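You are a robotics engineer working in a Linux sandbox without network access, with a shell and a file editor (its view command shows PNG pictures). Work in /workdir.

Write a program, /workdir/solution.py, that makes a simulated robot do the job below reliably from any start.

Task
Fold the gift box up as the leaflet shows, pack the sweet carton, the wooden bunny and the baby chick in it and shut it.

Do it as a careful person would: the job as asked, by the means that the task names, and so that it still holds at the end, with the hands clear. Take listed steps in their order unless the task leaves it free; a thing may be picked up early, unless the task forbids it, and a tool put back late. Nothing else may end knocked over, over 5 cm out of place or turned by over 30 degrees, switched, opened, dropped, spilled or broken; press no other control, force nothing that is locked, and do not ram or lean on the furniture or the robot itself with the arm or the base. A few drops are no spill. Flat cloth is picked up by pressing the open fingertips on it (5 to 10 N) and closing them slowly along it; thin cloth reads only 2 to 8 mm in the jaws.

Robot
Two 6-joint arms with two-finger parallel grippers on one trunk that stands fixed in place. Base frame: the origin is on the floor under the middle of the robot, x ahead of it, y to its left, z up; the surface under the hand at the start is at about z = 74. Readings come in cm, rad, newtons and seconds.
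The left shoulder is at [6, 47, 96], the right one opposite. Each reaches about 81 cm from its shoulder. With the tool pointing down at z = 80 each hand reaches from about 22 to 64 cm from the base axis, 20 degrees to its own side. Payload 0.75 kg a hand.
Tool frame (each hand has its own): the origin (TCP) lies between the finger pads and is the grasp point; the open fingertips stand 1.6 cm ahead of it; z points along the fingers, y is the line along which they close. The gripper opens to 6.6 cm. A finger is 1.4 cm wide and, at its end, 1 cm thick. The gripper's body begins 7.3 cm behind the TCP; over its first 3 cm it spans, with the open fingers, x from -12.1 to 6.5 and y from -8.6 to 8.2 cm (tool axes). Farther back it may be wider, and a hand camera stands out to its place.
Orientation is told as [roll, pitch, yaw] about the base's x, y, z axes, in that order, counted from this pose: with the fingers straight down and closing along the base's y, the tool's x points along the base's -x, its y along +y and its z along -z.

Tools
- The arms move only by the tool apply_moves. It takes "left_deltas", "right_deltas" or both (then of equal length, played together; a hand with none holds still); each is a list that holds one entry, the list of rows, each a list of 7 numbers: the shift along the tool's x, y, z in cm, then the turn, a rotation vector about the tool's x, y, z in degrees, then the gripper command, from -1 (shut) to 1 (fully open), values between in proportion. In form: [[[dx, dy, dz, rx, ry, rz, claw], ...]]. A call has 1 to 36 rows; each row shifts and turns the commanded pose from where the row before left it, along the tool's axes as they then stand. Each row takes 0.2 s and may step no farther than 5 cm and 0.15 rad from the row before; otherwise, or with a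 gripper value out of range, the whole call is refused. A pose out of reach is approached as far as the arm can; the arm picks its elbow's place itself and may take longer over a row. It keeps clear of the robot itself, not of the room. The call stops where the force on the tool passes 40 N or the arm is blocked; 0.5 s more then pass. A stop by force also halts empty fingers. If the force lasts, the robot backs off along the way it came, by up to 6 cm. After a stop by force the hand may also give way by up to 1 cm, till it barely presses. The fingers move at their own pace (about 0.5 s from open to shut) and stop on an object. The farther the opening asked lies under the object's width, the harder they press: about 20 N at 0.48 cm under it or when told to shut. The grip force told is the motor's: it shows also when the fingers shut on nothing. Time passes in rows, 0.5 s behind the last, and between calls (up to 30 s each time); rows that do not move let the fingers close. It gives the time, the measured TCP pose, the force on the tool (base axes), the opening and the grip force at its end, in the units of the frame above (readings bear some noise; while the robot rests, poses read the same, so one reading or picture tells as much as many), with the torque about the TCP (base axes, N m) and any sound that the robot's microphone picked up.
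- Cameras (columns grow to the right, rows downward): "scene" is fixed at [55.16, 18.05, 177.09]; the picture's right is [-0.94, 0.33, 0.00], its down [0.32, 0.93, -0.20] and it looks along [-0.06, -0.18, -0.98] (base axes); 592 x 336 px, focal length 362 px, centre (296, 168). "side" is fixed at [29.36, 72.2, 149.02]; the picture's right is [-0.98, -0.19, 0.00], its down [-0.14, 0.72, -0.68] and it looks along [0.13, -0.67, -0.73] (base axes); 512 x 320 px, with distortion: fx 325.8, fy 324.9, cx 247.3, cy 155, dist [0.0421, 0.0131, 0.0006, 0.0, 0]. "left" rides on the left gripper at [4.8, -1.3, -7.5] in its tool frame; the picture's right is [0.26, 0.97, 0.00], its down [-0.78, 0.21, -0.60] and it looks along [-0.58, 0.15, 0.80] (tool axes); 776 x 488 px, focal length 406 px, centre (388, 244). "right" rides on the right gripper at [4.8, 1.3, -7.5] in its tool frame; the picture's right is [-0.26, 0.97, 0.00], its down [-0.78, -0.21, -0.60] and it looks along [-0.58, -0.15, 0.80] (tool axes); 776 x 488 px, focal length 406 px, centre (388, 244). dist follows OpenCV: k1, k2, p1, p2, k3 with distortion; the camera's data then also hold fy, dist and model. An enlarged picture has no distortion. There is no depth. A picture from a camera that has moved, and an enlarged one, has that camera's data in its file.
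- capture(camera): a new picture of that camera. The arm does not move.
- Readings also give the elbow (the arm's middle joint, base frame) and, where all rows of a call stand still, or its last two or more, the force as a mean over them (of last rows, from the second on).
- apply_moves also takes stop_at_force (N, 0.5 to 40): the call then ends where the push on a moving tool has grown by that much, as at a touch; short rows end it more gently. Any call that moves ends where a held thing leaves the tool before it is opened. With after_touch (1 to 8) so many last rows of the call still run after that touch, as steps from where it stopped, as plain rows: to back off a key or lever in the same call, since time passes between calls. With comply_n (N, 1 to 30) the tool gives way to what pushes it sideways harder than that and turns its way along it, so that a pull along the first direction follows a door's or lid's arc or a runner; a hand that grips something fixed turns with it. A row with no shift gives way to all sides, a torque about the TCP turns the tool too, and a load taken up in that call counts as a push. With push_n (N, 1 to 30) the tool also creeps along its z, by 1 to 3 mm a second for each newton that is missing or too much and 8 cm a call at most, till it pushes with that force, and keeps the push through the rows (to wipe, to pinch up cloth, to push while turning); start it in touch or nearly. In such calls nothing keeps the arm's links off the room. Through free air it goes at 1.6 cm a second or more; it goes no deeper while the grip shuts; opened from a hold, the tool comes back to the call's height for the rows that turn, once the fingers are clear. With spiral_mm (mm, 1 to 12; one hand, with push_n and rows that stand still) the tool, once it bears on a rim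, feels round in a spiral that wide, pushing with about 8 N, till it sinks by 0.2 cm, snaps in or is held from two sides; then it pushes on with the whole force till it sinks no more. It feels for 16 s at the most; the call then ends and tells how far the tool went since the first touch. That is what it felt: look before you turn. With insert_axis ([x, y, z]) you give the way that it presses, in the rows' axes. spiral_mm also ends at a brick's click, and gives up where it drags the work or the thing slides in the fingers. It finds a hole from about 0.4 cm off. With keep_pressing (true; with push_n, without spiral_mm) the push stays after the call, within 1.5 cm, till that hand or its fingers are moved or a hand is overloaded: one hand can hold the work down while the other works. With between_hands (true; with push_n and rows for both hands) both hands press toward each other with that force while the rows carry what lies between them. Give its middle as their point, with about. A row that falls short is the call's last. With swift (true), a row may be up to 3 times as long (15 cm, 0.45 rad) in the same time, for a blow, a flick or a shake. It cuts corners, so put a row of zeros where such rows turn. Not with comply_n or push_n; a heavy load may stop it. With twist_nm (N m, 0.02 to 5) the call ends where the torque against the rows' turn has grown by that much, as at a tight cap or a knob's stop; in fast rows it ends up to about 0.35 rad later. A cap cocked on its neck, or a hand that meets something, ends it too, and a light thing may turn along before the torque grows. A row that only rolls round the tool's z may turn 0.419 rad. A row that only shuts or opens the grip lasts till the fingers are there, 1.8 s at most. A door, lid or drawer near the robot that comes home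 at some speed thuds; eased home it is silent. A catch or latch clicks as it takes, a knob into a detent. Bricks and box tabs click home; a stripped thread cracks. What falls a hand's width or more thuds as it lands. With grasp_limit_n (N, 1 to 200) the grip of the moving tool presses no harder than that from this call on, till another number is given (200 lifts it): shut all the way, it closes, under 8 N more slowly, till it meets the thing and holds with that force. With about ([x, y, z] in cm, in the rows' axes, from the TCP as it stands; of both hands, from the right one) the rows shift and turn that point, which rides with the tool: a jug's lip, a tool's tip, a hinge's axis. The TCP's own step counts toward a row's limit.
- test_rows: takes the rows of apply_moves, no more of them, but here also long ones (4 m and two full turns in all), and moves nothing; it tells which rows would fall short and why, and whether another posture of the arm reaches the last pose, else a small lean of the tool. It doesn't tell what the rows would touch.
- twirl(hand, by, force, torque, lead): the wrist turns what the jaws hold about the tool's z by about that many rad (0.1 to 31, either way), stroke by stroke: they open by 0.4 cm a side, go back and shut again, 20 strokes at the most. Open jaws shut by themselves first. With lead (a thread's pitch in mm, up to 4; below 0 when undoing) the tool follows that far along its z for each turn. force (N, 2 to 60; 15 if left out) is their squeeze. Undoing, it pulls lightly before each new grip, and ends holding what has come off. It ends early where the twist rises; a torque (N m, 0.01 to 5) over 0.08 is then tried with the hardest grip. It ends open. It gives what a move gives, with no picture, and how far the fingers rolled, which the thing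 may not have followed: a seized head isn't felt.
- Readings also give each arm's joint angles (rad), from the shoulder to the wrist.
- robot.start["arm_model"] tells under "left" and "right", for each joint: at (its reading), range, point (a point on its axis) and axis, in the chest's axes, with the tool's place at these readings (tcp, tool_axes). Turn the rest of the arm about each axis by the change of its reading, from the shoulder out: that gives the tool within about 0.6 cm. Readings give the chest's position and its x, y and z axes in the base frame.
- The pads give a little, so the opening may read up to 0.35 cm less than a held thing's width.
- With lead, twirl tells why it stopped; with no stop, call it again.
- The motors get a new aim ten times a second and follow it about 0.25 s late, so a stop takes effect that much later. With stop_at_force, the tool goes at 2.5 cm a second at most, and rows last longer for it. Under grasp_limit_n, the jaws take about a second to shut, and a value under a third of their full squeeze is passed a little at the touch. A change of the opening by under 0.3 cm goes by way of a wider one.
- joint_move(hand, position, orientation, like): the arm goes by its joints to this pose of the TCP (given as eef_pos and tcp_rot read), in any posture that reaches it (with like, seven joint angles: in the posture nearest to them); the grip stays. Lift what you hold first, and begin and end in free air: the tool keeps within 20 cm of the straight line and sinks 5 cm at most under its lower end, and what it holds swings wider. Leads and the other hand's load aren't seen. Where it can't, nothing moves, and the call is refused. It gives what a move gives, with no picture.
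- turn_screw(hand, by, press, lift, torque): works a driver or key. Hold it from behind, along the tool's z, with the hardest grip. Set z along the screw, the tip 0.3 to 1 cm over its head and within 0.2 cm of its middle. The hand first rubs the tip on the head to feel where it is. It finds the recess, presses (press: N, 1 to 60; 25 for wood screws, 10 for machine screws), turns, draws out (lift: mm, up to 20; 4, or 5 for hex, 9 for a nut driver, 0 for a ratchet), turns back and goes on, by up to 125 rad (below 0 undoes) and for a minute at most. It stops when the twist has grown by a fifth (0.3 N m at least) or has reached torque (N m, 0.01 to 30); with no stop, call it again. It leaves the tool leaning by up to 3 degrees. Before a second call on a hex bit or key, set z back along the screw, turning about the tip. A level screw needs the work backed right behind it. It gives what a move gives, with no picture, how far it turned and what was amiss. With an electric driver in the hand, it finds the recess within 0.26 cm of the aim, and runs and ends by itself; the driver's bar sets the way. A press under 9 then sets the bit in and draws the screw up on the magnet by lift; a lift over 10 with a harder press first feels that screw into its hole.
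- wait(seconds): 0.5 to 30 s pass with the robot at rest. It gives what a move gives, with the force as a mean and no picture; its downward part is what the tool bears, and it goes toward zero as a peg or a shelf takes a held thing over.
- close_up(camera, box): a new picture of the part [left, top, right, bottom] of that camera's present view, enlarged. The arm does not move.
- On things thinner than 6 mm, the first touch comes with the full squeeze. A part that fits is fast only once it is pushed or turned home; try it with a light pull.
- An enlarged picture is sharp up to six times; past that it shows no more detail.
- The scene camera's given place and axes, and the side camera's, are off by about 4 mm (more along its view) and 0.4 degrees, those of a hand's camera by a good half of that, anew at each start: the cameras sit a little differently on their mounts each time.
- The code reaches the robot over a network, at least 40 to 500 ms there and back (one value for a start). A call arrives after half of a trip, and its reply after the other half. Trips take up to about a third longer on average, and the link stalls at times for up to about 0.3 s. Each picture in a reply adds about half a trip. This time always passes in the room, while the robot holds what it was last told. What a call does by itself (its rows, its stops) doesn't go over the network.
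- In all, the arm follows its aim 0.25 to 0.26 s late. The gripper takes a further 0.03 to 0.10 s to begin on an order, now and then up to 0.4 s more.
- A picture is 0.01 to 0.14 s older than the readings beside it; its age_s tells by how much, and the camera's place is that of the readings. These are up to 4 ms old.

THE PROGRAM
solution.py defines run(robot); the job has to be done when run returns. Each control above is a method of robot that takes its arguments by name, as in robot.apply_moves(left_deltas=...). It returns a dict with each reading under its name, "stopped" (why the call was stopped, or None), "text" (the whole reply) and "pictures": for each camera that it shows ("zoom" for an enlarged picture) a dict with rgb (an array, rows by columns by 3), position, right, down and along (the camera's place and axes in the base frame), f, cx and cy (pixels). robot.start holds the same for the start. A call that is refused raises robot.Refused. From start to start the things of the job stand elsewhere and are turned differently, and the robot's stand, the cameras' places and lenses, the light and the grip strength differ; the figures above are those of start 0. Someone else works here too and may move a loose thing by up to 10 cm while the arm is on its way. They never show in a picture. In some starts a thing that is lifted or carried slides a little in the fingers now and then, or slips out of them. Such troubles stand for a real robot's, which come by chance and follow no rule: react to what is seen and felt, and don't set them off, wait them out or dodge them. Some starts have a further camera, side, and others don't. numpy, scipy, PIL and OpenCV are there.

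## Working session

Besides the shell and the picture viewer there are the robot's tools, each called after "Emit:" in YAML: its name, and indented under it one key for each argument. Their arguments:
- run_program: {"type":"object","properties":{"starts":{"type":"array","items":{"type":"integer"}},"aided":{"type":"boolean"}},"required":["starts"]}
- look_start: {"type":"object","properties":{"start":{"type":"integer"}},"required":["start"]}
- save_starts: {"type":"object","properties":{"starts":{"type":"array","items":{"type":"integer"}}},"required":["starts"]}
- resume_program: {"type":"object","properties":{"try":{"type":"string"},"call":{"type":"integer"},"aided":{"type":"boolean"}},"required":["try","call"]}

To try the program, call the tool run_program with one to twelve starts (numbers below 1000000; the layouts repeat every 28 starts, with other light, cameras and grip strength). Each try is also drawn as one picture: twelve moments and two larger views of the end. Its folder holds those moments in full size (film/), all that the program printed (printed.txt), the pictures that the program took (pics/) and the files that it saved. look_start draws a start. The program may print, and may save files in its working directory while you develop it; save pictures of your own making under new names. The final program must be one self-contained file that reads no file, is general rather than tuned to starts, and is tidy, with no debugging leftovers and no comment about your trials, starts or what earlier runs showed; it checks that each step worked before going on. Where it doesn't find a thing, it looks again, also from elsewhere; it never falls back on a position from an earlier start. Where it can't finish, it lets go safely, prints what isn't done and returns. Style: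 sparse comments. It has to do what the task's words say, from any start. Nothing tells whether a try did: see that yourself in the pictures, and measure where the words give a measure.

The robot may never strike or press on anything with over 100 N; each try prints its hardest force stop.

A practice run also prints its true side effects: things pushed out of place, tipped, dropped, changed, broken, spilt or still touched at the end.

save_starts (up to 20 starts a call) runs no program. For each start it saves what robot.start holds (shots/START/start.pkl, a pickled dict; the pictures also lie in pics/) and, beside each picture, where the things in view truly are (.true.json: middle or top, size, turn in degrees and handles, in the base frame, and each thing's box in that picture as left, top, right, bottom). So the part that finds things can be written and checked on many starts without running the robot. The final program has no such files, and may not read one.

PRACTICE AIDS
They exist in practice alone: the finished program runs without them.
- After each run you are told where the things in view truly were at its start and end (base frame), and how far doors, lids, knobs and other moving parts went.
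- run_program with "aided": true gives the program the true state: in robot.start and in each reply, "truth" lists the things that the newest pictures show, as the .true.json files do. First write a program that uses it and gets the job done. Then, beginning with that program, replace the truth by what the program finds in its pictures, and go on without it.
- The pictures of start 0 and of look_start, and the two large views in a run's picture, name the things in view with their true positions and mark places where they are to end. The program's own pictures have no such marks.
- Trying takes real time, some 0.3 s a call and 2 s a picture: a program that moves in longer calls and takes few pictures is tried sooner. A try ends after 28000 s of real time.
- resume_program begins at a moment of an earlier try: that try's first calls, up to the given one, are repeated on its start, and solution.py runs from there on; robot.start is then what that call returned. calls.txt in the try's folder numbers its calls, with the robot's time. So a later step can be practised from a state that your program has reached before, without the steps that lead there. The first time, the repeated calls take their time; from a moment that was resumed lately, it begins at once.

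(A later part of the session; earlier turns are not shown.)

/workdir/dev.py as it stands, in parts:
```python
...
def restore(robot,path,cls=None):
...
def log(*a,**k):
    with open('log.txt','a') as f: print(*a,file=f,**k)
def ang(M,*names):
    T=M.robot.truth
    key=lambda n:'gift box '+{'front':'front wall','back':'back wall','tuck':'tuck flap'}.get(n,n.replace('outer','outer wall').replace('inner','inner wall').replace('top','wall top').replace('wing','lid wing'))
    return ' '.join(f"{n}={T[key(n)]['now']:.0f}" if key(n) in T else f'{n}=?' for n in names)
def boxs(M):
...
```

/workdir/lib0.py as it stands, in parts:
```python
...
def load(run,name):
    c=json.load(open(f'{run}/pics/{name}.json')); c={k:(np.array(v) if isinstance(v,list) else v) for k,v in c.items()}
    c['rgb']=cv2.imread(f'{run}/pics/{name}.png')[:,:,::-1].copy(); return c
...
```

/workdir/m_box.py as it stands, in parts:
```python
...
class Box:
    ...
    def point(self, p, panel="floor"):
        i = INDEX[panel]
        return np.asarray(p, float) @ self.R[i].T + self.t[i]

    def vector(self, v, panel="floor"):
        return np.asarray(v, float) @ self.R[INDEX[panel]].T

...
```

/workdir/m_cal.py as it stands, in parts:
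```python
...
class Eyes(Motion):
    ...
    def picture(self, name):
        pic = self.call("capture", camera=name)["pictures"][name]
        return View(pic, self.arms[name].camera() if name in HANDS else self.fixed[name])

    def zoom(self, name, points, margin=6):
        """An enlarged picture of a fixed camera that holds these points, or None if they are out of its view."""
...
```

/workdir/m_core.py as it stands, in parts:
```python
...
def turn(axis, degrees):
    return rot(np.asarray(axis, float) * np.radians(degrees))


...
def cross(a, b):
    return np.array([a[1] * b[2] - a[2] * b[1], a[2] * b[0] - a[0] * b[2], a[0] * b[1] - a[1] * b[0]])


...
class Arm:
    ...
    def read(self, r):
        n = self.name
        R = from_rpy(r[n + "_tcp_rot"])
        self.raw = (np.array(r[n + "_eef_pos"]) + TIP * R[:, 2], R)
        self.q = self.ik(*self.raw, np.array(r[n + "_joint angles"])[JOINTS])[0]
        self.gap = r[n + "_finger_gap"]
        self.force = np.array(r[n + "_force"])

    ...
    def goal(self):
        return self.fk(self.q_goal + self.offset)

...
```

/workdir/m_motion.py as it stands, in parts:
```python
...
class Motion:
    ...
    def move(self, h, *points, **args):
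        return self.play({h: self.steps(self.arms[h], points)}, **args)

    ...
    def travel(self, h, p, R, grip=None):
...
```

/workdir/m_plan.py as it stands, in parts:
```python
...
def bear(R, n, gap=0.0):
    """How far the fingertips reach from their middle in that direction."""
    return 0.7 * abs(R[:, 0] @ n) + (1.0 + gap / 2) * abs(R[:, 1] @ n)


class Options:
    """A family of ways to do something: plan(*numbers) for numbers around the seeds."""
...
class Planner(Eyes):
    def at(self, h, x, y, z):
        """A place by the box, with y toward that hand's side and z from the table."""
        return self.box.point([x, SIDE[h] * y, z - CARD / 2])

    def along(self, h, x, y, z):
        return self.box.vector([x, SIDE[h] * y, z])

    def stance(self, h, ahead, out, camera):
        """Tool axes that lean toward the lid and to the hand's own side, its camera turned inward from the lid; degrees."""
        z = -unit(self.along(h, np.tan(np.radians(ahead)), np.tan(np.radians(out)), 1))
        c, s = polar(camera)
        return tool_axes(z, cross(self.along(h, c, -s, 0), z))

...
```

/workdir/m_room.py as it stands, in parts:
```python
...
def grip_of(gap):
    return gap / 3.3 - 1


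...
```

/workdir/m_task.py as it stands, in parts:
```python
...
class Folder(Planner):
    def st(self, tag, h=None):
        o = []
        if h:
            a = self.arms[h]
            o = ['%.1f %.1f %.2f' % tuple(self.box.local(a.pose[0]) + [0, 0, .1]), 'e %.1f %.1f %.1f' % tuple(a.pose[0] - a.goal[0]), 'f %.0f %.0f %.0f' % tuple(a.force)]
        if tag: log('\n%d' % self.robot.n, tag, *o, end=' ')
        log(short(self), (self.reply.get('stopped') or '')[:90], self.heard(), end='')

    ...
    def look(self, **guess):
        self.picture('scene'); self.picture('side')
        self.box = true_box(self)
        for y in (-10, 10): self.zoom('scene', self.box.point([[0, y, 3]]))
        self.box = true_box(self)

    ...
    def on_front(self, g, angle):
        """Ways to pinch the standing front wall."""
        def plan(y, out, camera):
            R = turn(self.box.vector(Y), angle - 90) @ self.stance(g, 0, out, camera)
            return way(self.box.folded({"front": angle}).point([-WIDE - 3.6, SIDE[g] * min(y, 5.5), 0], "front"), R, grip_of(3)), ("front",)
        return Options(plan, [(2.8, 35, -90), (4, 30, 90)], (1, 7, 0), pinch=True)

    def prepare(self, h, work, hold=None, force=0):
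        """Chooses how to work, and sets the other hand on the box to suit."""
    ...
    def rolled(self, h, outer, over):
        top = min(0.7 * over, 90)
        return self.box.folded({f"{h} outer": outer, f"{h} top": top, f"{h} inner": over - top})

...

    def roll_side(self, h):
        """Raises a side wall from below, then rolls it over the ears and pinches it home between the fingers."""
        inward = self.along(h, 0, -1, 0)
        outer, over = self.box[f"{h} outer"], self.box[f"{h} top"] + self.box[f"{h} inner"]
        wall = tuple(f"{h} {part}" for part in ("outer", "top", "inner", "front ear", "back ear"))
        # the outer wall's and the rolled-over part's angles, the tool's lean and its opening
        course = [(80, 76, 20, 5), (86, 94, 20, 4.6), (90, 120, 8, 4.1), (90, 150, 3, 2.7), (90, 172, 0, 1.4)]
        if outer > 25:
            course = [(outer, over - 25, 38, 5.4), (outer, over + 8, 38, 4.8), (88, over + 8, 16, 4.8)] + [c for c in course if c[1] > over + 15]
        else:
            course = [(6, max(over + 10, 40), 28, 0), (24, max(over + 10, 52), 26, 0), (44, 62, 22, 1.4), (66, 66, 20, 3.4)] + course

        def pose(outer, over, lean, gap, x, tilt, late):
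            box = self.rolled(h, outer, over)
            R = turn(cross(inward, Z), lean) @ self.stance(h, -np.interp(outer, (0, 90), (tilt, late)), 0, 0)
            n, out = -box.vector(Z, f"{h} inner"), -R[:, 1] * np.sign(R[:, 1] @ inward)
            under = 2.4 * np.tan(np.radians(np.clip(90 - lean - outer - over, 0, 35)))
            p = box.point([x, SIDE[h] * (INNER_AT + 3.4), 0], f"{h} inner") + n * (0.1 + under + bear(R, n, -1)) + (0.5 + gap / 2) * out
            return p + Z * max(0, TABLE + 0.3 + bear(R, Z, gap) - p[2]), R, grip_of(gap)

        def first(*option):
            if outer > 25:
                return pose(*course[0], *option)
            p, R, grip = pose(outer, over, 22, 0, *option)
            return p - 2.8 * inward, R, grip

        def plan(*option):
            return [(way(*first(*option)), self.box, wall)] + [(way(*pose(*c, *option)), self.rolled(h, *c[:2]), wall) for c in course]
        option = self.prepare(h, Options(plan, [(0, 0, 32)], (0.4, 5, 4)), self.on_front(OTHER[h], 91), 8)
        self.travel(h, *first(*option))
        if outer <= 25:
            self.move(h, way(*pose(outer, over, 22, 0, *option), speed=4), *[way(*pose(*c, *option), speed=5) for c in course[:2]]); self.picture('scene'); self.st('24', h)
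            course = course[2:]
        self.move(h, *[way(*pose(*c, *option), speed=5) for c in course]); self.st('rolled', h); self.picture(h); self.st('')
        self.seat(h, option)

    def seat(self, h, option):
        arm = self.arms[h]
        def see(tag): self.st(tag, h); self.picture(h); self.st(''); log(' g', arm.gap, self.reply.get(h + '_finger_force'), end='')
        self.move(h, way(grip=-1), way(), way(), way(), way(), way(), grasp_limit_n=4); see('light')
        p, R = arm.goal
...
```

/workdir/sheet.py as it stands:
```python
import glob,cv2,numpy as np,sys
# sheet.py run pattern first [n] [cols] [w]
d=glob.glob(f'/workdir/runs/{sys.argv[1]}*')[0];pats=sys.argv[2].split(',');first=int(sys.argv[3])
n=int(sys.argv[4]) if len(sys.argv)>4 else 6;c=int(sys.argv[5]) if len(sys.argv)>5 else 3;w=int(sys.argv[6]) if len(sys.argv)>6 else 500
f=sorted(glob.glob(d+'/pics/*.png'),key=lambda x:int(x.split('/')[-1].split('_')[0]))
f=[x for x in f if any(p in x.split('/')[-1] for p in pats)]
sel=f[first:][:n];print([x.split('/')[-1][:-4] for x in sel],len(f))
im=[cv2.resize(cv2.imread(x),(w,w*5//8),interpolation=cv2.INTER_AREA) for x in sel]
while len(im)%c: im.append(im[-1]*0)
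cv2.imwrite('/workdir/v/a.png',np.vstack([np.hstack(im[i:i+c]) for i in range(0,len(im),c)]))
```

```bash
cd /workdir && python - <<'E'
s=open('m_task.py').read()
i=s.index("    def roll_side(self, h):")
s=s[:i]+'''    def roll_side(self, h):
        """Raises a side wall from below, then rolls it over the ears and pinches it home between the fingers."""
        inward = self.along(h, 0, -1, 0)
        outer, over = self.box[f"{h} outer"], self.box[f"{h} top"] + self.box[f"{h} inner"]
        wall = tuple(f"{h} {part}" for part in ("outer", "top", "inner", "front ear", "back ear"))
        # the outer wall's and the rolled-over part's angles, the tool's lean and opening, and the finger's place on the inner wall
        course = [(80, 74, 20, 4.6, 2.4), (90, 90, 20, 4.4, 3.0), (90, 120, 8, 4.2, 3.6), (90, 150, 3, 2.9, 4.2), (90, 172, 0, 1.4, 4.6)]
        course = [(6, max(over + 10, 40), 28, 0, 3.2), (24, max(over + 10, 52), 26, 0, 3.0), (44, 62, 22, 1.4, 2.7), (66, 66, 20, 3.2, 2.4)] + course

        def pose(outer, over, lean, gap, reach, x, tilt, late):
            box = self.rolled(h, outer, over)
            R = turn(cross(inward, Z), lean) @ self.stance(h, -np.interp(outer, (0, 90), (tilt, late)), 0, 0)
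            n, out = -box.vector(Z, f"{h} inner"), -R[:, 1] * np.sign(R[:, 1] @ inward)
            under = 2.4 * np.tan(np.radians(np.clip(90 - lean - outer - over, 0, 35)))
            p = box.point([x, SIDE[h] * (INNER_AT + reach), 0], f"{h} inner") + n * (0.1 + under + bear(R, n, -1)) + (0.5 + gap / 2) * out
            return p + Z * max(0, TABLE + 0.3 + bear(R, Z, gap) - p[2]), R, grip_of(gap)

        def first(*option):
            p, R, grip = pose(outer, over, 22, 0, 3.4, *option)
            return p - 2.8 * inward, R, grip

        def plan(*option):
            return [(way(*first(*option)), self.box, wall)] + [(way(*pose(*c, *option)), self.rolled(h, *c[:2]), wall) for c in course]
        option = self.prepare(h, Options(plan, [(0, 0, 32)], (0.4, 5, 4)), self.on_front(OTHER[h], 91), 8)
        self.travel(h, *first(*option))
        self.move(h, way(*pose(outer, over, 22, 0, 3.4, *option), speed=4))
        for c in course:
            self.move(h, way(*pose(*c, *option), speed=5)); self.st(str(c[:2]), h); self.picture(h); self.st('')
        self.seat(h, option)

    def seat(self, h, option):
        arm = self.arms[h]
        def see(tag): self.st(tag, h); self.picture(h); self.st(''); log(' g', arm.gap, end='')
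        self.move(h, way(grip=-1), way(), way(), way(), way(), way(), grasp_limit_n=4); see('light')
        p, R = arm.goal
        self.move(h, way(p - 0.4 * Z, push=-8 * Z, speed=2)); see('slide')
        p = arm.pose[0]
        self.move(h, way(p, push=-12 * Z), way(push=-12 * Z), grasp_limit_n=8); see('firm')
        self.move(h, way(p, R, push=-8 * Z), way(push=-8 * Z), grasp_limit_n=200); see('hard')
        self.move(h, way(grip=grip_of(2.5)), way(), way()); see('open')
        self.move(h, way(self.at(h, option[0], 8.8, 8), speed=8)); see('off')
'''
open('m_task.py','w').write(s)
E
cat > solution.py <<'E'
import sys; sys.path.insert(0,'/workdir')
from m_task import *
@wrap
def run(robot,H):
    M=H['M']=restore(robot,'049_start5/ck_212.pkl',Folder)
    M.look();M.st('start')
    h='right'
    M.roll_side(h);M.look();M.st('look')
E
```

```text
(no output)
```

Emit:
resume_program:
  try: "049_start5"
  call: 212
  aided: true

```text
start 5: the program ran to its end; ended at 510 s after 40 calls; force stops 0; side effects: gift box front is still touched; gift box right inner is still touched; picture: runs/050_start5/film.png
truly, at the start (base frame, cm): gift box middle [34.9, 8.1, 74.1], turned -87.0 degrees; sweet carton middle [54.2, -16.2, 75.5], turned -12.0 degrees; gift box inside top [35.3, 8.1, 74.2], turned -87.0 degrees; wooden bunny middle [52.9, -24.3, 75.3], turned -102.0 degrees; baby chick middle [50.8, -32.0, 76.1], turned -12.0 degrees; gift box right inner wall middle [35.8, -10.4, 74.1], turned to 0.0 degrees (shut 90.0, open 0.0); gift box right wall top middle [35.6, -7.2, 74.1], turned to 0.0 degrees (shut 90.0, open 0.0); gift box right outer wall middle [35.5, -4.0, 74.1], turned to -0.0 degrees (shut 90.0, open 0.0); gift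 tray middle [52.5, -24.0, 74.5], turned -12.0 degrees; gift box right back ear middle [43.6, -2.7, 74.1], turned to 0.0 degrees (shut 90.0, open 0.0); gift box right front ear middle [27.2, -3.5, 74.1], turned to -0.0 degrees (shut 90.0, open 0.0); gift box front wall middle [26.6, 7.7, 74.1], turned to 0.0 degrees (shut 90.0, open 0.0); gift box right lid wing middle [52.1, -1.6, 74.1], turned to 0.0 degrees (shut 90.0, open 0.0); gift box left front ear middle [26.2, 18.9, 74.1], turned to -0.0 degrees (shut 90.0, open 0.0); gift box left outer wall middle [34.3, 20.2, 74.1], turned to -0.0 degrees (shut 90.0, open 0.0); gift box back wall middle [43.2, 8.5, 74.1], turned to -0.0 degrees (shut 90.0, open 0.0)
truly, at the end (base frame, cm): gift box middle [42.0, 9.2, 74.1], turned -96.0 degrees; sweet carton middle [54.2, -16.2, 75.5], turned -12.0 degrees; gift box inside top [42.4, 9.2, 74.2], turned -96.0 degrees; wooden bunny middle [52.9, -24.3, 75.3], turned -102.0 degrees; baby chick middle [50.8, -32.0, 76.1], turned -12.0 degrees; gift box right inner wall middle [41.1, 1.0, 80.4], turned to 62.0 degrees (shut 90.0, open 0.0); gift box right wall top middle [40.7, -2.0, 79.9], turned to 44.4 degrees (shut 90.0, open 0.0); gift box front wall middle [36.7, 9.8, 77.1], turned to 90.9 degrees (shut 90.0, open 0.0); gift box right outer wall middle [40.8, -0.9, 76.9], turned to 67.5 degrees (shut 90.0, open 0.0); gift box right front ear middle [38.1, 0.8, 76.9], turned to 89.4 degrees (shut 90.0, open 0.0); gift box left front ear middle [40.0, 18.5, 76.9], turned to 85.8 degrees (shut 90.0, open 0.0); gift box right lid wing middle [47.0, -1.9, 85.5], turned to 0.1 degrees (shut 90.0, open 0.0); gift box left back ear middle [46.3, 18.0, 77.2], turned to 81.6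 degrees (shut 90.0, open 0.0); gift box left outer wall middle [43.3, 21.3, 74.1], turned to 0.2 degrees (shut 90.0, open 0.0); gift box back wall middle [47.6, 8.6, 77.1], turned to 83.4 degrees (shut 90.0, open 0.0); gift box lid middle [48.2, 8.6, 85.3], turned to 4.6 degrees (shut 90.0, open 0.0)
truly, parts that move: gift box right inner wall turns from 90 (shut) to 0 (open) degrees: 0 at the start, 0 to 108 on the way, 62 at the end; gift box right wall top turns from 90 (shut) to 0 (open) degrees: 0 at the start, -0.8 to 79.1 on the way, 44.4 at the end; gift box right outer wall turns from 90 (shut) to 0 (open) degrees: -0 at the start, -0 to 90.5 on the way, 67.5 at the end; gift box right back ear turns from 90 (shut) to 0 (open) degrees: 0 at the start, 0 to 93.7 on the way, 87.8 at the end; gift box right front ear turns from 90 (shut) to 0 (open) degrees: -0 at the start, -0 to 92.8 on the way, 89.4 at the end; gift box front wall turns from 90 (shut) to 0 (open) degrees: 0 at the start, 0 to 91.9 on the way, 90.9 at the end; gift box right lid wing turns from 90 (shut) to 0 (open) degrees: 0 at the start, 0 to 0.1 on the way, 0.1 at the end; gift box left front ear turns from 90 (shut) to 0 (open) degrees: -0 at the start, -0 to 85.9 on the way, 85.8 at the end
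CKPT end 252
```

```bash
cd /workdir && ./lg
```

```text
/workdir/runs/050_start5

216 start Fr91 Ba85 Li5 LFE86 LBE82 RFE93 RT5 RI13 box(41.6 8.9 74.1 -6 t0)     chose right [ 0.6  2.8 33.4] room 0.1 score -1.8

219 (6, 40) 1.1 -19.5 1.75 e 0.4 -0.5 -0.4 f 3 1 -2 RBE91 RT13 RI26 box(42.0 9.4 74.1 -5 t0)    
221 (24, 52) 0.8 -17.2 4.86 e 0.1 -0.6 -0.7 f 0 -2 -1 RO18 RT18 RI31    
223 (44, 62) 0.8 -14.9 6.88 e 0.2 -0.5 -0.2 f -2 -5 1 RO37 RT27 RI39    
225 (66, 66) 0.9 -12.5 7.33 e 0.2 -0.4 -0.2 f -2 -4 1 RO56 RT34 RI44    
227 (80, 74) 0.9 -10.8 6.93 e 0.2 -0.3 0.0 f -1 -3 4 RO73 RT37 RI46    
229 (90, 90) 0.9 -8.5 5.99 e 0.2 -0.3 -0.0 f -2 -4 1 RO90 RT50    
231 (90, 120) 0.6 -7.7 4.58 e -0.0 -0.0 -0.0 f -2 -4 2 RBE89 RO86 RT65 RI62    
233 (90, 150) 0.6 -7.9 2.62 e 0.0 -0.1 -0.1 f -2 -4 3 RFE89 RO89 RT79 RI77    
235 (90, 172) 0.6 -8.2 2.49 e 0.0 0.0 0.0 f -3 -3 2 RI90 stopped in row 2 (right hand): the held thing left the tool; the commanded pose is now the   
237 light 0.6 -8.2 2.50 e 0.0 0.0 0.0 f -1 -1 1 RO90 RT77 RI95     g 1.22
239 slide 0.7 -8.3 2.34 e 0.1 -0.0 0.2 f -1 -1 15 RT74 RI102     g 1.0
241 firm 0.7 -8.4 2.27 e -0.0 -0.1 -0.1 f 2 2 11 RT72 RI108     g 0.64
243 hard 0.7 -8.4 2.28 e -0.1 -0.1 -0.1 f 1 3 8      g 0.64
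245 open 0.7 -8.2 2.41 e -0.0 0.0 0.1 f -0 1 -1 RT68 RI99 box(42.3 9.6 74.1 -5 t0)     g 2.55
247 off 0.6 -9.0 7.21 e -0.0 -0.2 -0.8 f 4 5 -2 Ba83 RO68 RT44 RI62 box(42.0 9.2 74.1 -6 t0)     g 2.55
252 look   
13:32:32
```

```bash
cd /workdir && python - <<'E'
s=open('m_task.py').read()
i=s.index("    def seat(self, h, option):")
s=s[:i]+'''    def seat(self, h, option):
        arm = self.arms[h]
        def see(tag): self.st(tag, h); self.picture(h); self.st(''); log(' g', arm.gap, ang(self, h + ' outer', h + ' top', h + ' inner'), end='')
        self.move(h, way(grip=-1), way(), way(), way(), way(), way(), grasp_limit_n=10); see('pinch')
        self.move(h, way(arm.goal[0] + 0.02 * Z), way(), way(), grasp_limit_n=3); see('light')
        p, R = arm.goal
        self.move(h, way(p - 0.5 * Z, push=-8 * Z, speed=2)); see('slide')
        self.move(h, way(p - 1.0 * Z, push=-14 * Z, speed=2)); see('slide')
        p = arm.pose[0]
        self.move(h, way(p, push=-20 * Z), way(push=-20 * Z), grasp_limit_n=7); see('firm')
        self.move(h, way(arm.pose[0], R, push=-8 * Z), way(push=-8 * Z), grasp_limit_n=200); see('hard')
        self.move(h, way(grip=grip_of(2.5)), way(), way()); see('open')
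        self.move(h, way(self.at(h, option[0], 8.8, 8), speed=8)); see('off')
'''
s=s.replace("(90, 150, 3, 2.9, 4.2), (90, 172, 0, 1.4, 4.6)]","(90, 150, 3, 2.9, 3.6), (90, 172, 0, 1.4, 3.4)]")
s=s.replace("""        for c in course:
            self.move(h, way(*pose(*c, *option), speed=5)); self.st(str(c[:2]), h); self.picture(h); self.st('')
""","""        self.move(h, *[way(*pose(*c, *option), speed=5) for c in course[:-2]]); self.st('over', h)
        for c in course[-2:]:
            self.move(h, way(*pose(*c, *option), speed=5)); self.st(str(c[:2]), h); self.picture(h); self.st('')
""")
open('m_task.py','w').write(s)
s=open('dev.py').read()
s=s.replace("""{T[key(n)]['now']:.0f}" if""","""{T[key(n)]['now']:.1f}" if""").replace('f"{n}={T','f"{n[-5:]}={T')
open('dev.py','w').write(s)
E
python - <<'E'
import pickle
L=pickle.load(open('/workdir/runs/050_start5/calls.pkl','rb'))
for n,k,a,r in L:
    if n in (235,241): print(r['text'][:1500]); print(r.keys())
E
```

```text
time_s: 501.5
left_eef_pos: [36.19, 13.53, 78.24]
left_tcp_rot: [0.028, 0.582, 1.442]
left_force: [0.6, -0.4, 0.4]
left_moment: [0.33, -0.09, 0.09]
left_finger_gap: 0.16
left_finger_force: 33.0
left_joint angles: [0.614, 0.55, 0.0, 1.923, 0.977, 0.646, 1.25]
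left_elbow: [22.9, 34.81, 118.46]
right_eef_pos: [40.55, 0.4, 77.6]
right_tcp_rot: [0.044, -0.551, -0.196]
right_force: [-2.9, -3.4, 1.9]
right_moment: [0.13, 0.08, 0.08]
right_finger_gap: 1.67
right_finger_force: 0.1
right_joint angles: [1.11, 0.944, 0.0, 1.117, -0.637, 0.977, 1.63]
right_elbow: [18.49, -22.21, 108.68]
right joints allow a turn about the tool's z of: [1.396, -4.538]
chest position: [0.01, 0.01, 95.97]
chest axes: [[1.0, 0.0, 0.0], [0.0, 1.0, 0.0], [0.0, 0.0, 1.0]]
stopped in row 2 (right hand): the held thing left the tool; the commanded pose is now the measured one
dict_keys(['stopped', 'text', 'time_s', 'left_eef_pos', 'left_tcp_rot', 'left_force', 'left_moment', 'left_finger_gap', 'left_finger_force', 'left_joint angles', 'left_elbow', 'right_eef_pos', 'right_tcp_rot', 'right_force', 'right_moment', 'right_finger_gap', 'right_finger_force', 'right_joint angles', 'right_elbow', "right joints allow a turn about the tool's z of", 'chest position', 'chest axes', 'stopped in row 2 (right hand)', 'truth'])
time_s: 505.5
left_eef_pos: [36.32, 13.65, 78.22]
left_tcp_rot: [0.03, 0.581, 1.447]
left_force: [-1.4, 1.8, 1.4]
left_moment: [0.25, -0.09, 0.19]
left_finger_gap: 0.16
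left_finger_force: 32.7
left_joint angles: [0.609, 0.55, 0.0, 1.923, 0.977, 0.648, 1.25]
left_elbow: [22.91, 34.97, 118.42]
right_eef_pos: [40.62, 0.25, 77.41]
right_tcp_rot: [0.052, -0.531, -0.211]
right_force: [2.4, 2.0, 11.1]
right_moment: [-0.3, 0.08, -0.12]
right_finger_gap: 0.64
right_finger_force: 11.4
right_joint angles: [1.101, 0.942, 0.0, 1.121, -0.614, 0.969, 1.623]
right_elbow: [18.51, -22.1, 108.64]
right joints allow a turn about the tool's z of: [1.396, -4.538]
chest position: [0.0, 0.01, 95.97]
chest axes: [[1.0, 0.0, 0.0001], [0.0, 1.0, 0.0], [-0.0001, 0.0, 1.0]]
dict_keys(['stopped', 'text', 'time_s', 'left_eef_pos', 'left_tcp_rot', 'left_force', 'left_moment', 'left_finger_gap', 'left_finger_force', 'left_joint angles', 'left_elbow', 'right_eef_pos', 'right_tcp_rot', 'right_force', 'right_moment', 'right_finger_gap', 'right_finger_force', 'right_joint angles', 'right_elbow', "right joints allow a turn about the tool's z of", 'chest position', 'chest axes', 'truth'])
```

Emit:
resume_program:
  try: "049_start5"
  call: 212
  aided: true

```text
start 5: the program ran to its end; ended at 508 s after 31 calls; force stops 0; side effects: gift box front is still touched; picture: runs/051_start5/film.png
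truly, at the start (base frame, cm): gift box middle [34.9, 8.1, 74.1], turned -87.0 degrees; sweet carton middle [54.2, -16.2, 75.5], turned -12.0 degrees; gift box inside top [35.3, 8.1, 74.2], turned -87.0 degrees; wooden bunny middle [52.9, -24.3, 75.3], turned -102.0 degrees; baby chick middle [50.8, -32.0, 76.1], turned -12.0 degrees; gift box right inner wall middle [35.8, -10.4, 74.1], turned to 0.0 degrees (shut 90.0, open 0.0); gift box right wall top middle [35.6, -7.2, 74.1], turned to 0.0 degrees (shut 90.0, open 0.0); gift box right outer wall middle [35.5, -4.0, 74.1], turned to -0.0 degrees (shut 90.0, open 0.0); gift tray middle [52.5, -24.0, 74.5], turned -12.0 degrees; gift box right back ear middle [43.6, -2.7, 74.1], turned to 0.0 degrees (shut 90.0, open 0.0); gift box right front ear middle [27.2, -3.5, 74.1], turned to -0.0 degrees (shut 90.0, open 0.0); gift box front wall middle [26.6, 7.7, 74.1], turned to 0.0 degrees (shut 90.0, open 0.0); gift box right lid wing middle [52.1, -1.6, 74.1], turned to 0.0 degrees (shut 90.0, open 0.0); gift box left front ear middle [26.2, 18.9, 74.1], turned to -0.0 degrees (shut 90.0, open 0.0); gift box left outer wall middle [34.3, 20.2, 74.1], turned to -0.0 degrees (shut 90.0, open 0.0); gift box back wall middle [43.2, 8.5, 74.1], turned to -0.0 degrees (shut 90.0, open 0.0)
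truly, at the end (base frame, cm): gift box middle [42.1, 9.3, 74.1], turned -96.0 degrees; sweet carton middle [54.2, -16.2, 75.5], turned -12.0 degrees; gift box inside top [42.5, 9.3, 74.2], turned -96.0 degrees; wooden bunny middle [52.9, -24.3, 75.3], turned -102.0 degrees; baby chick middle [50.8, -32.0, 76.1], turned -12.0 degrees; gift box right wall top middle [41.2, 0.5, 80.2], turned to 77.1 degrees (shut 90.0, open 0.0); gift box front wall middle [36.8, 9.9, 77.1], turned to 91.0 degrees (shut 90.0, open 0.0); gift box right inner wall middle [41.2, 0.8, 77.3], turned to 102.1 degrees (shut 90.0, open 0.0); gift box right outer wall middle [41.2, 0.3, 77.1], turned to 89.6 degrees (shut 90.0, open 0.0); gift box left front ear middle [40.0, 18.6, 76.9], turned to 85.8 degrees (shut 90.0, open 0.0); gift box right lid wing middle [47.2, -1.7, 85.4], turned to 0.1 degrees (shut 90.0, open 0.0); gift box left back ear middle [46.3, 18.1, 77.2], turned to 81.6 degrees (shut 90.0, open 0.0); gift box left outer wall middle [43.3, 21.4, 74.1], turned to 0.1 degrees (shut 90.0, open 0.0); gift box back wall middle [47.7, 8.8, 77.1], turned to 83.6 degrees (shut 90.0, open 0.0); gift box lid middle [48.2, 8.7, 85.3], turned to 4.6 degrees (shut 90.0, open 0.0); gift box left wall top middle [43.6, 24.6, 74.1], turned to 0.0 degrees (shut 90.0, open 0.0)
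truly, parts that move: gift box right inner wall turns from 90 (shut) to 0 (open) degrees: 0 at the start, 0 to 108.1 on the way, 102.1 at the end; gift box right wall top turns from 90 (shut) to 0 (open) degrees: 0 at the start, 0 to 81.9 on the way, 77.1 at the end; gift box right outer wall turns from 90 (shut) to 0 (open) degrees: -0 at the start, -0 to 90.4 on the way, 89.6 at the end; gift box right back ear turns from 90 (shut) to 0 (open) degrees: 0 at the start, 0 to 90.1 on the way, 89.5 at the end; gift box right front ear turns from 90 (shut) to 0 (open) degrees: -0 at the start, -0 to 92.7 on the way, 89.5 at the end; gift box front wall turns from 90 (shut) to 0 (open) degrees: 0 at the start, 0 to 91.8 on the way, 91 at the end; gift box right lid wing turns from 90 (shut) to 0 (open) degrees: 0 at the start, 0 to 0.1 on the way, 0.1 at the end; gift box left front ear turns from 90 (shut) to 0 (open) degrees: -0 at the start, -0 to 85.8 on the way, 85.8 at the end
CKPT end 243
```

```bash
cd /workdir && ./lg
```

```text
/workdir/runs/051_start5

216 start Fr91 Ba85 Li5 LFE86 LBE82 RFE93 RT5 RI13 box(41.6 8.9 74.1 -6 t0)     chose right [ 0.9  0.7 35.2] room 0.8 score -0.4

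219 over 0.9 -7.7 4.62 e 0.1 -0.0 0.0 f -2 -4 2 RBE89 RO87 RT75 RI51 box(42.0 9.4 74.1 -5 t0)  
220 (90, 150) 0.9 -8.0 3.28 e 0.1 0.1 0.0 f -2 -4 2 RFE89 RO88 RT80 RI74    
222 (90, 172) 0.9 -8.4 2.86 e 0.0 0.2 0.0 f -2 -3 2 RT82 RI90    
224 pinch 0.9 -8.6 2.84 e -0.0 0.0 0.0 f -3 -3 6 RO90 RT72 RI108     g 0.64 outer=90.4 t top=72.1 inner=108.1
226 light 0.9 -8.6 2.84 e -0.0 0.0 0.0 f -3 -4 6      g 0.65 outer=90.4 t top=72.1 inner=108.1
228 slide 0.9 -8.6 2.74 e 0.0 0.0 0.4 f -3 -8 17 RT76 RI104     g 0.67 outer=90.4 t top=76.5 inner=103.8
230 slide 0.8 -8.6 2.60 e -0.0 0.1 0.8 f -4 -10 25      g 0.7 outer=90.4 t top=77.3 inner=103.0
232 firm 0.7 -8.6 2.45 e -0.2 -0.1 -0.2 f 5 3 19      g 0.72 outer=89.9 t top=78.0 inner=102.3
234 hard 0.7 -8.7 2.52 e -0.0 -0.0 0.1 f 0 0 12      g 0.59 outer=90.0 t top=77.9 inner=102.4
236 open 0.6 -8.5 2.63 e -0.1 0.2 0.2 f -1 -3 1 RI102     g 2.52 outer=89.6 t top=77.1 inner=102.1
238 off 0.7 -9.1 6.82 e -0.2 -0.3 -1.2 f -0 1 -2      g 2.52 outer=89.6 t top=77.1 inner=102.1
243 look   
13:36:15
```

```bash
cd /workdir && python - <<'E'
import pickle
L=pickle.load(open('/workdir/runs/051_start5/calls.pkl','rb'))
std=('time_s','left_','right_','chest','right joints','left joints')
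for n,k,a,r in L:
    x=[l for l in r['text'].split('\n') if not l.startswith(std)]
    if k=='apply_moves': print(n,x,r['right_force'],r['right_moment'],r['right_finger_force'],r['left_force'])
E
python sheet.py 051 right,zoom -8 8 4 500
```

```text
217 [] [-1.9, -1.0, 1.0] [0.02, 0.0, -0.08] 26.1 [-0.6, 0.4, 11.0]
218 [] [-10.9, -16.3, 10.3] [-0.06, 0.06, 0.01] 25.5 [-0.5, 3.8, 9.5]
219 [] [-2.2, -4.0, 2.4] [0.08, -0.03, -0.03] 0.7 [-0.1, 2.8, 10.2]
220 [] [-1.8, -3.5, 2.4] [0.1, -0.05, -0.02] 1.0 [-0.5, 2.8, 11.1]
222 [] [-2.2, -3.4, 2.4] [0.07, -0.05, 0.0] 1.0 [0.8, 2.3, 10.2]
224 [] [-2.8, -3.3, 6.2] [0.08, 0.1, 0.07] 7.9 [0.3, 1.8, 10.5]
226 [] [-3.2, -4.5, 5.9] [0.13, 0.1, 0.16] 4.7 [-0.3, 4.3, 11.4]
228 [] [-3.2, -7.5, 16.7] [0.18, 0.46, 0.25] 3.9 [0.9, 2.7, 9.5]
230 [] [-4.3, -9.5, 25.3] [0.28, 0.64, 0.51] 4.2 [1.5, 2.4, 11.5]
232 [] [5.0, 3.3, 18.8] [0.1, 0.59, -0.11] 7.2 [-0.5, 3.6, 11.1]
234 [] [0.5, 0.5, 12.2] [0.24, 0.94, 0.16] 32.7 [0.5, 3.4, 11.2]
236 [] [-1.0, -2.9, 0.8] [0.03, 0.02, 0.02] 0.1 [0.1, 2.3, 10.5]
238 [] [-0.5, 0.6, -1.9] [0.02, -0.05, -0.02] 0.1 [0.8, 2.5, 9.9]
['271_right', '273_right', '275_right', '277_right', '279_right', '281_right', '284_zoom', '285_zoom'] 15
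```

View /workdir/v/a.png

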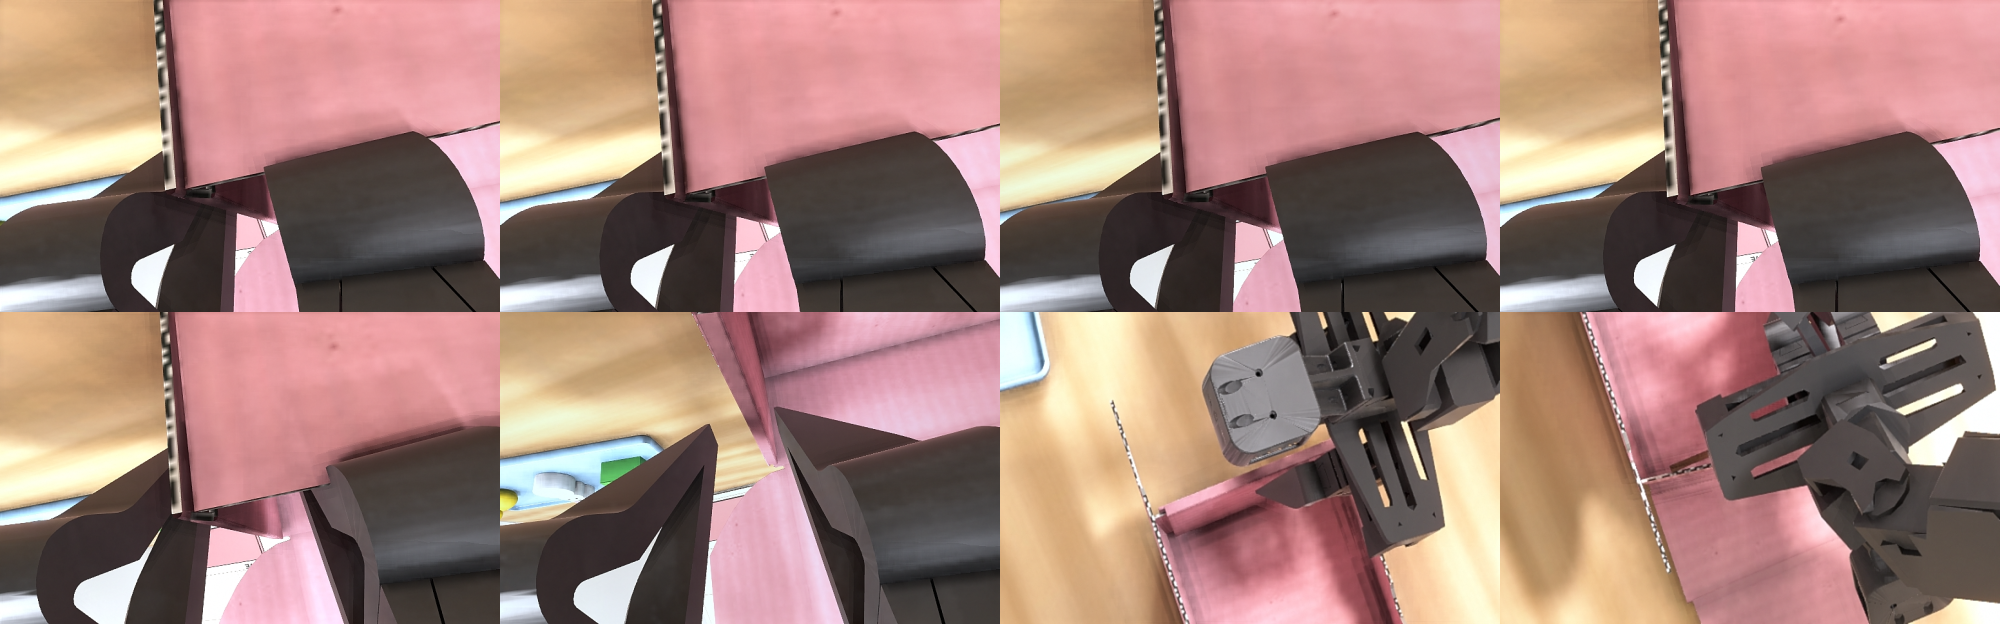

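```bash
cd /workdir
cat > solution.py <<'E'
import sys; sys.path.insert(0,'/workdir')
from m_task import *
@wrap
def run(robot,H):
    M=H['M']=restore(robot,'051_start5/ck_243.pkl',Folder)
    M.look();M.st('start')
    h='right';arm=M.arms[h]
    def see(tag): M.st(tag, h); M.zoom('scene',M.box.point([[0,-9,5]])); M.picture(h); M.st(''); log(' g', arm.gap, ang(M, h + ' outer', h + ' top', h + ' inner','back'), [l for l in M.robot.log[-3][3]['text'].split('\n') if not l.startswith(('time_s','left','right','chest'))],end='')
    see('now')
    R=M.stance(h,-25,10,0)
    M.move(h,way(M.at(h,0.5,8.8,9),R),way(grip=-1),way(),way())
    for x in (0.5,2.5):
        p=M.at(h,x,8.8,6.2)+Z*bear(R,Z)
        M.move(h,way(p+Z,R),way(p,speed=2))
        for f in (6,12,20,28):
            M.move(h,way(push=-f*Z),way(push=-f*Z));see(str(f))
        M.move(h,way(p+2*Z));see('off')
E
```

```text
(no output)
```

Emit:
resume_program:
  try: "051_start5"
  call: 243
  aided: true

```text
start 5: the program ran to its end; ended at 526 s after 39 calls; force stops 0; side effects: gift box front is still touched; gift box right roll is still touched; picture: runs/052_start5/film.png
truly, at the start (base frame, cm): gift box middle [34.9, 8.1, 74.1], turned -87.0 degrees; sweet carton middle [54.2, -16.2, 75.5], turned -12.0 degrees; gift box inside top [35.3, 8.1, 74.2], turned -87.0 degrees; wooden bunny middle [52.9, -24.3, 75.3], turned -102.0 degrees; baby chick middle [50.8, -32.0, 76.1], turned -12.0 degrees; gift box right inner wall middle [35.8, -10.4, 74.1], turned to 0.0 degrees (shut 90.0, open 0.0); gift box right wall top middle [35.6, -7.2, 74.1], turned to 0.0 degrees (shut 90.0, open 0.0); gift box right outer wall middle [35.5, -4.0, 74.1], turned to -0.0 degrees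 (shut 90.0, open 0.0); gift tray middle [52.5, -24.0, 74.5], turned -12.0 degrees; gift box right back ear middle [43.6, -2.7, 74.1], turned to 0.0 degrees (shut 90.0, open 0.0); gift box right front ear middle [27.2, -3.5, 74.1], turned to -0.0 degrees (shut 90.0, open 0.0); gift box front wall middle [26.6, 7.7, 74.1], turned to 0.0 degrees (shut 90.0, open 0.0); gift box right lid wing middle [52.1, -1.6, 74.1], turned to 0.0 degrees (shut 90.0, open 0.0); gift box left front ear middle [26.2, 18.9, 74.1], turned to -0.0 degrees (shut 90.0, open 0.0); gift box left outer wall middle [34.3, 20.2, 74.1], turned to -0.0 degrees (shut 90.0, open 0.0); gift box back wall middle [43.2, 8.5, 74.1], turned to -0.0 degrees (shut 90.0, open 0.0)
truly, at the end (base frame, cm): gift box middle [41.8, 9.0, 74.1], turned -97.0 degrees; sweet carton middle [54.2, -16.2, 75.5], turned -12.0 degrees; gift box inside top [42.2, 9.0, 74.2], turned -97.0 degrees; wooden bunny middle [52.9, -24.3, 75.3], turned -102.0 degrees; baby chick middle [50.8, -32.0, 76.1], turned -12.0 degrees; gift box right wall top middle [40.8, 0.2, 80.1], turned to 90.4 degrees (shut 90.0, open 0.0); gift box front wall middle [36.5, 9.6, 77.1], turned to 90.6 degrees (shut 90.0, open 0.0); gift box right back ear middle [44.1, -0.2, 77.2], turned to 89.4 degrees (shut 90.0, open 0.0); gift box right inner wall middle [40.8, 0.5, 77.1], turned to 89.3 degrees (shut 90.0, open 0.0); gift box right outer wall middle [40.8, 0.0, 77.1], turned to 89.5 degrees (shut 90.0, open 0.0); gift box right lid wing middle [46.7, -2.1, 85.4], turned to 0.1 degrees (shut 90.0, open 0.0); gift box left front ear middle [39.9, 18.3, 76.9], turned to 85.7 degrees (shut 90.0, open 0.0); gift box left back ear middle [46.2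, 17.8, 77.2], turned to 81.6 degrees (shut 90.0, open 0.0); gift box lid middle [47.9, 8.3, 85.3], turned to 4.6 degrees (shut 90.0, open 0.0); gift box back wall middle [47.4, 8.4, 77.1], turned to 84.0 degrees (shut 90.0, open 0.0); gift box left outer wall middle [43.2, 21.0, 74.1], turned to 0.1 degrees (shut 90.0, open 0.0)
truly, parts that move: gift box right inner wall turns from 90 (shut) to 0 (open) degrees: 0 at the start, 0 to 108.1 on the way, 89.3 at the end; gift box right wall top turns from 90 (shut) to 0 (open) degrees: 0 at the start, 0 to 90.4 on the way, 90.4 at the end; gift box right outer wall turns from 90 (shut) to 0 (open) degrees: -0 at the start, -0 to 90.5 on the way, 89.5 at the end; gift box right back ear turns from 90 (shut) to 0 (open) degrees: 0 at the start, 0 to 91.1 on the way, 89.4 at the end; gift box right front ear turns from 90 (shut) to 0 (open) degrees: -0 at the start, -0 to 92.7 on the way, 89.5 at the end; gift box front wall turns from 90 (shut) to 0 (open) degrees: 0 at the start, 0 to 91.8 on the way, 90.6 at the end; gift box right lid wing turns from 90 (shut) to 0 (open) degrees: 0 at the start, 0 to 0.1 on the way, 0.1 at the end; gift box left front ear turns from 90 (shut) to 0 (open) degrees: -0 at the start, -0 to 85.8 on the way, 85.7 at the end
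CKPT end 282
```

```bash
cd /workdir && ./lg
```

```text
/workdir/runs/052_start5

247 start Fr91 Ba84 Li5 LFE86 LBE82 RFE90 RBE90 RO90 RT77 RI102 box(42.1 9.3 74.1 -6 t0)  
247 now 0.2 -9.6 6.82 e -0.2 -0.3 -1.2 f -0 1 -2      g 2.52 outer=89.6 t top=77.1 inner=102.1 back=83.6 ['6.00 times; it has an f, cx and cy of its own']
252 6 0.6 -8.7 6.62 e 0.1 0.1 -0.0 f 1 1 9 RT85 RI94     g 0.0 outer=89.6 t top=85.1 inner=94.2 back=83.6 []
255 12 0.6 -8.7 6.57 e 0.1 0.1 -0.1 f 2 4 15 RT87 RI92     g 0.0 outer=89.6 t top=87.4 inner=91.9 back=83.7 []
258 20 0.6 -8.7 6.55 e 0.1 0.1 -0.1 f 2 3 22   heard: click, click   g 0.0 outer=89.5 t top=88.3 inner=91.0 back=83.7 ['heard: click, click']
261 28 0.6 -8.7 6.52 e 0.1 0.1 -0.1 f 5 5 30 RT89     g 0.0 outer=89.6 t top=89.2 inner=91.0 back=83.7 []
264 off 0.3 -9.0 6.67 e -0.3 -0.2 -2.0 f 5 7 6 RI90 box(41.8 9.0 74.1 -7 t0)     g 0.0 outer=89.4 t top=89.2 inner=90.1 back=83.8 []
268 6 2.7 -9.1 6.64 e 0.1 -0.4 -0.0 f -3 -3 11 RBE91     g 0.0 outer=90.4 t top=89.2 inner=90.1 back=83.9 []
271 12 2.7 -9.1 6.63 e 0.1 -0.3 -0.0 f -2 -5 18      g 0.0 outer=90.5 t top=89.2 inner=90.1 back=83.9 []
274 20 2.7 -9.1 6.58 e 0.1 -0.3 -0.1 f 1 -1 24      g 0.0 outer=90.4 t top=89.4 inner=90.1 back=83.9 []
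277 28 2.7 -9.1 6.55 e 0.1 -0.3 -0.1 f 1 -1 33      g 0.0 outer=90.4 t top=90.2 inner=89.4 back=84.0 []
280 off 2.6 -9.3 6.66 e 0.1 -0.5 -2.0 f 5 6 7 RBE89     g 0.0 outer=89.5 t top=90.4 inner=89.3 back=84.0 []
13:40:54
```

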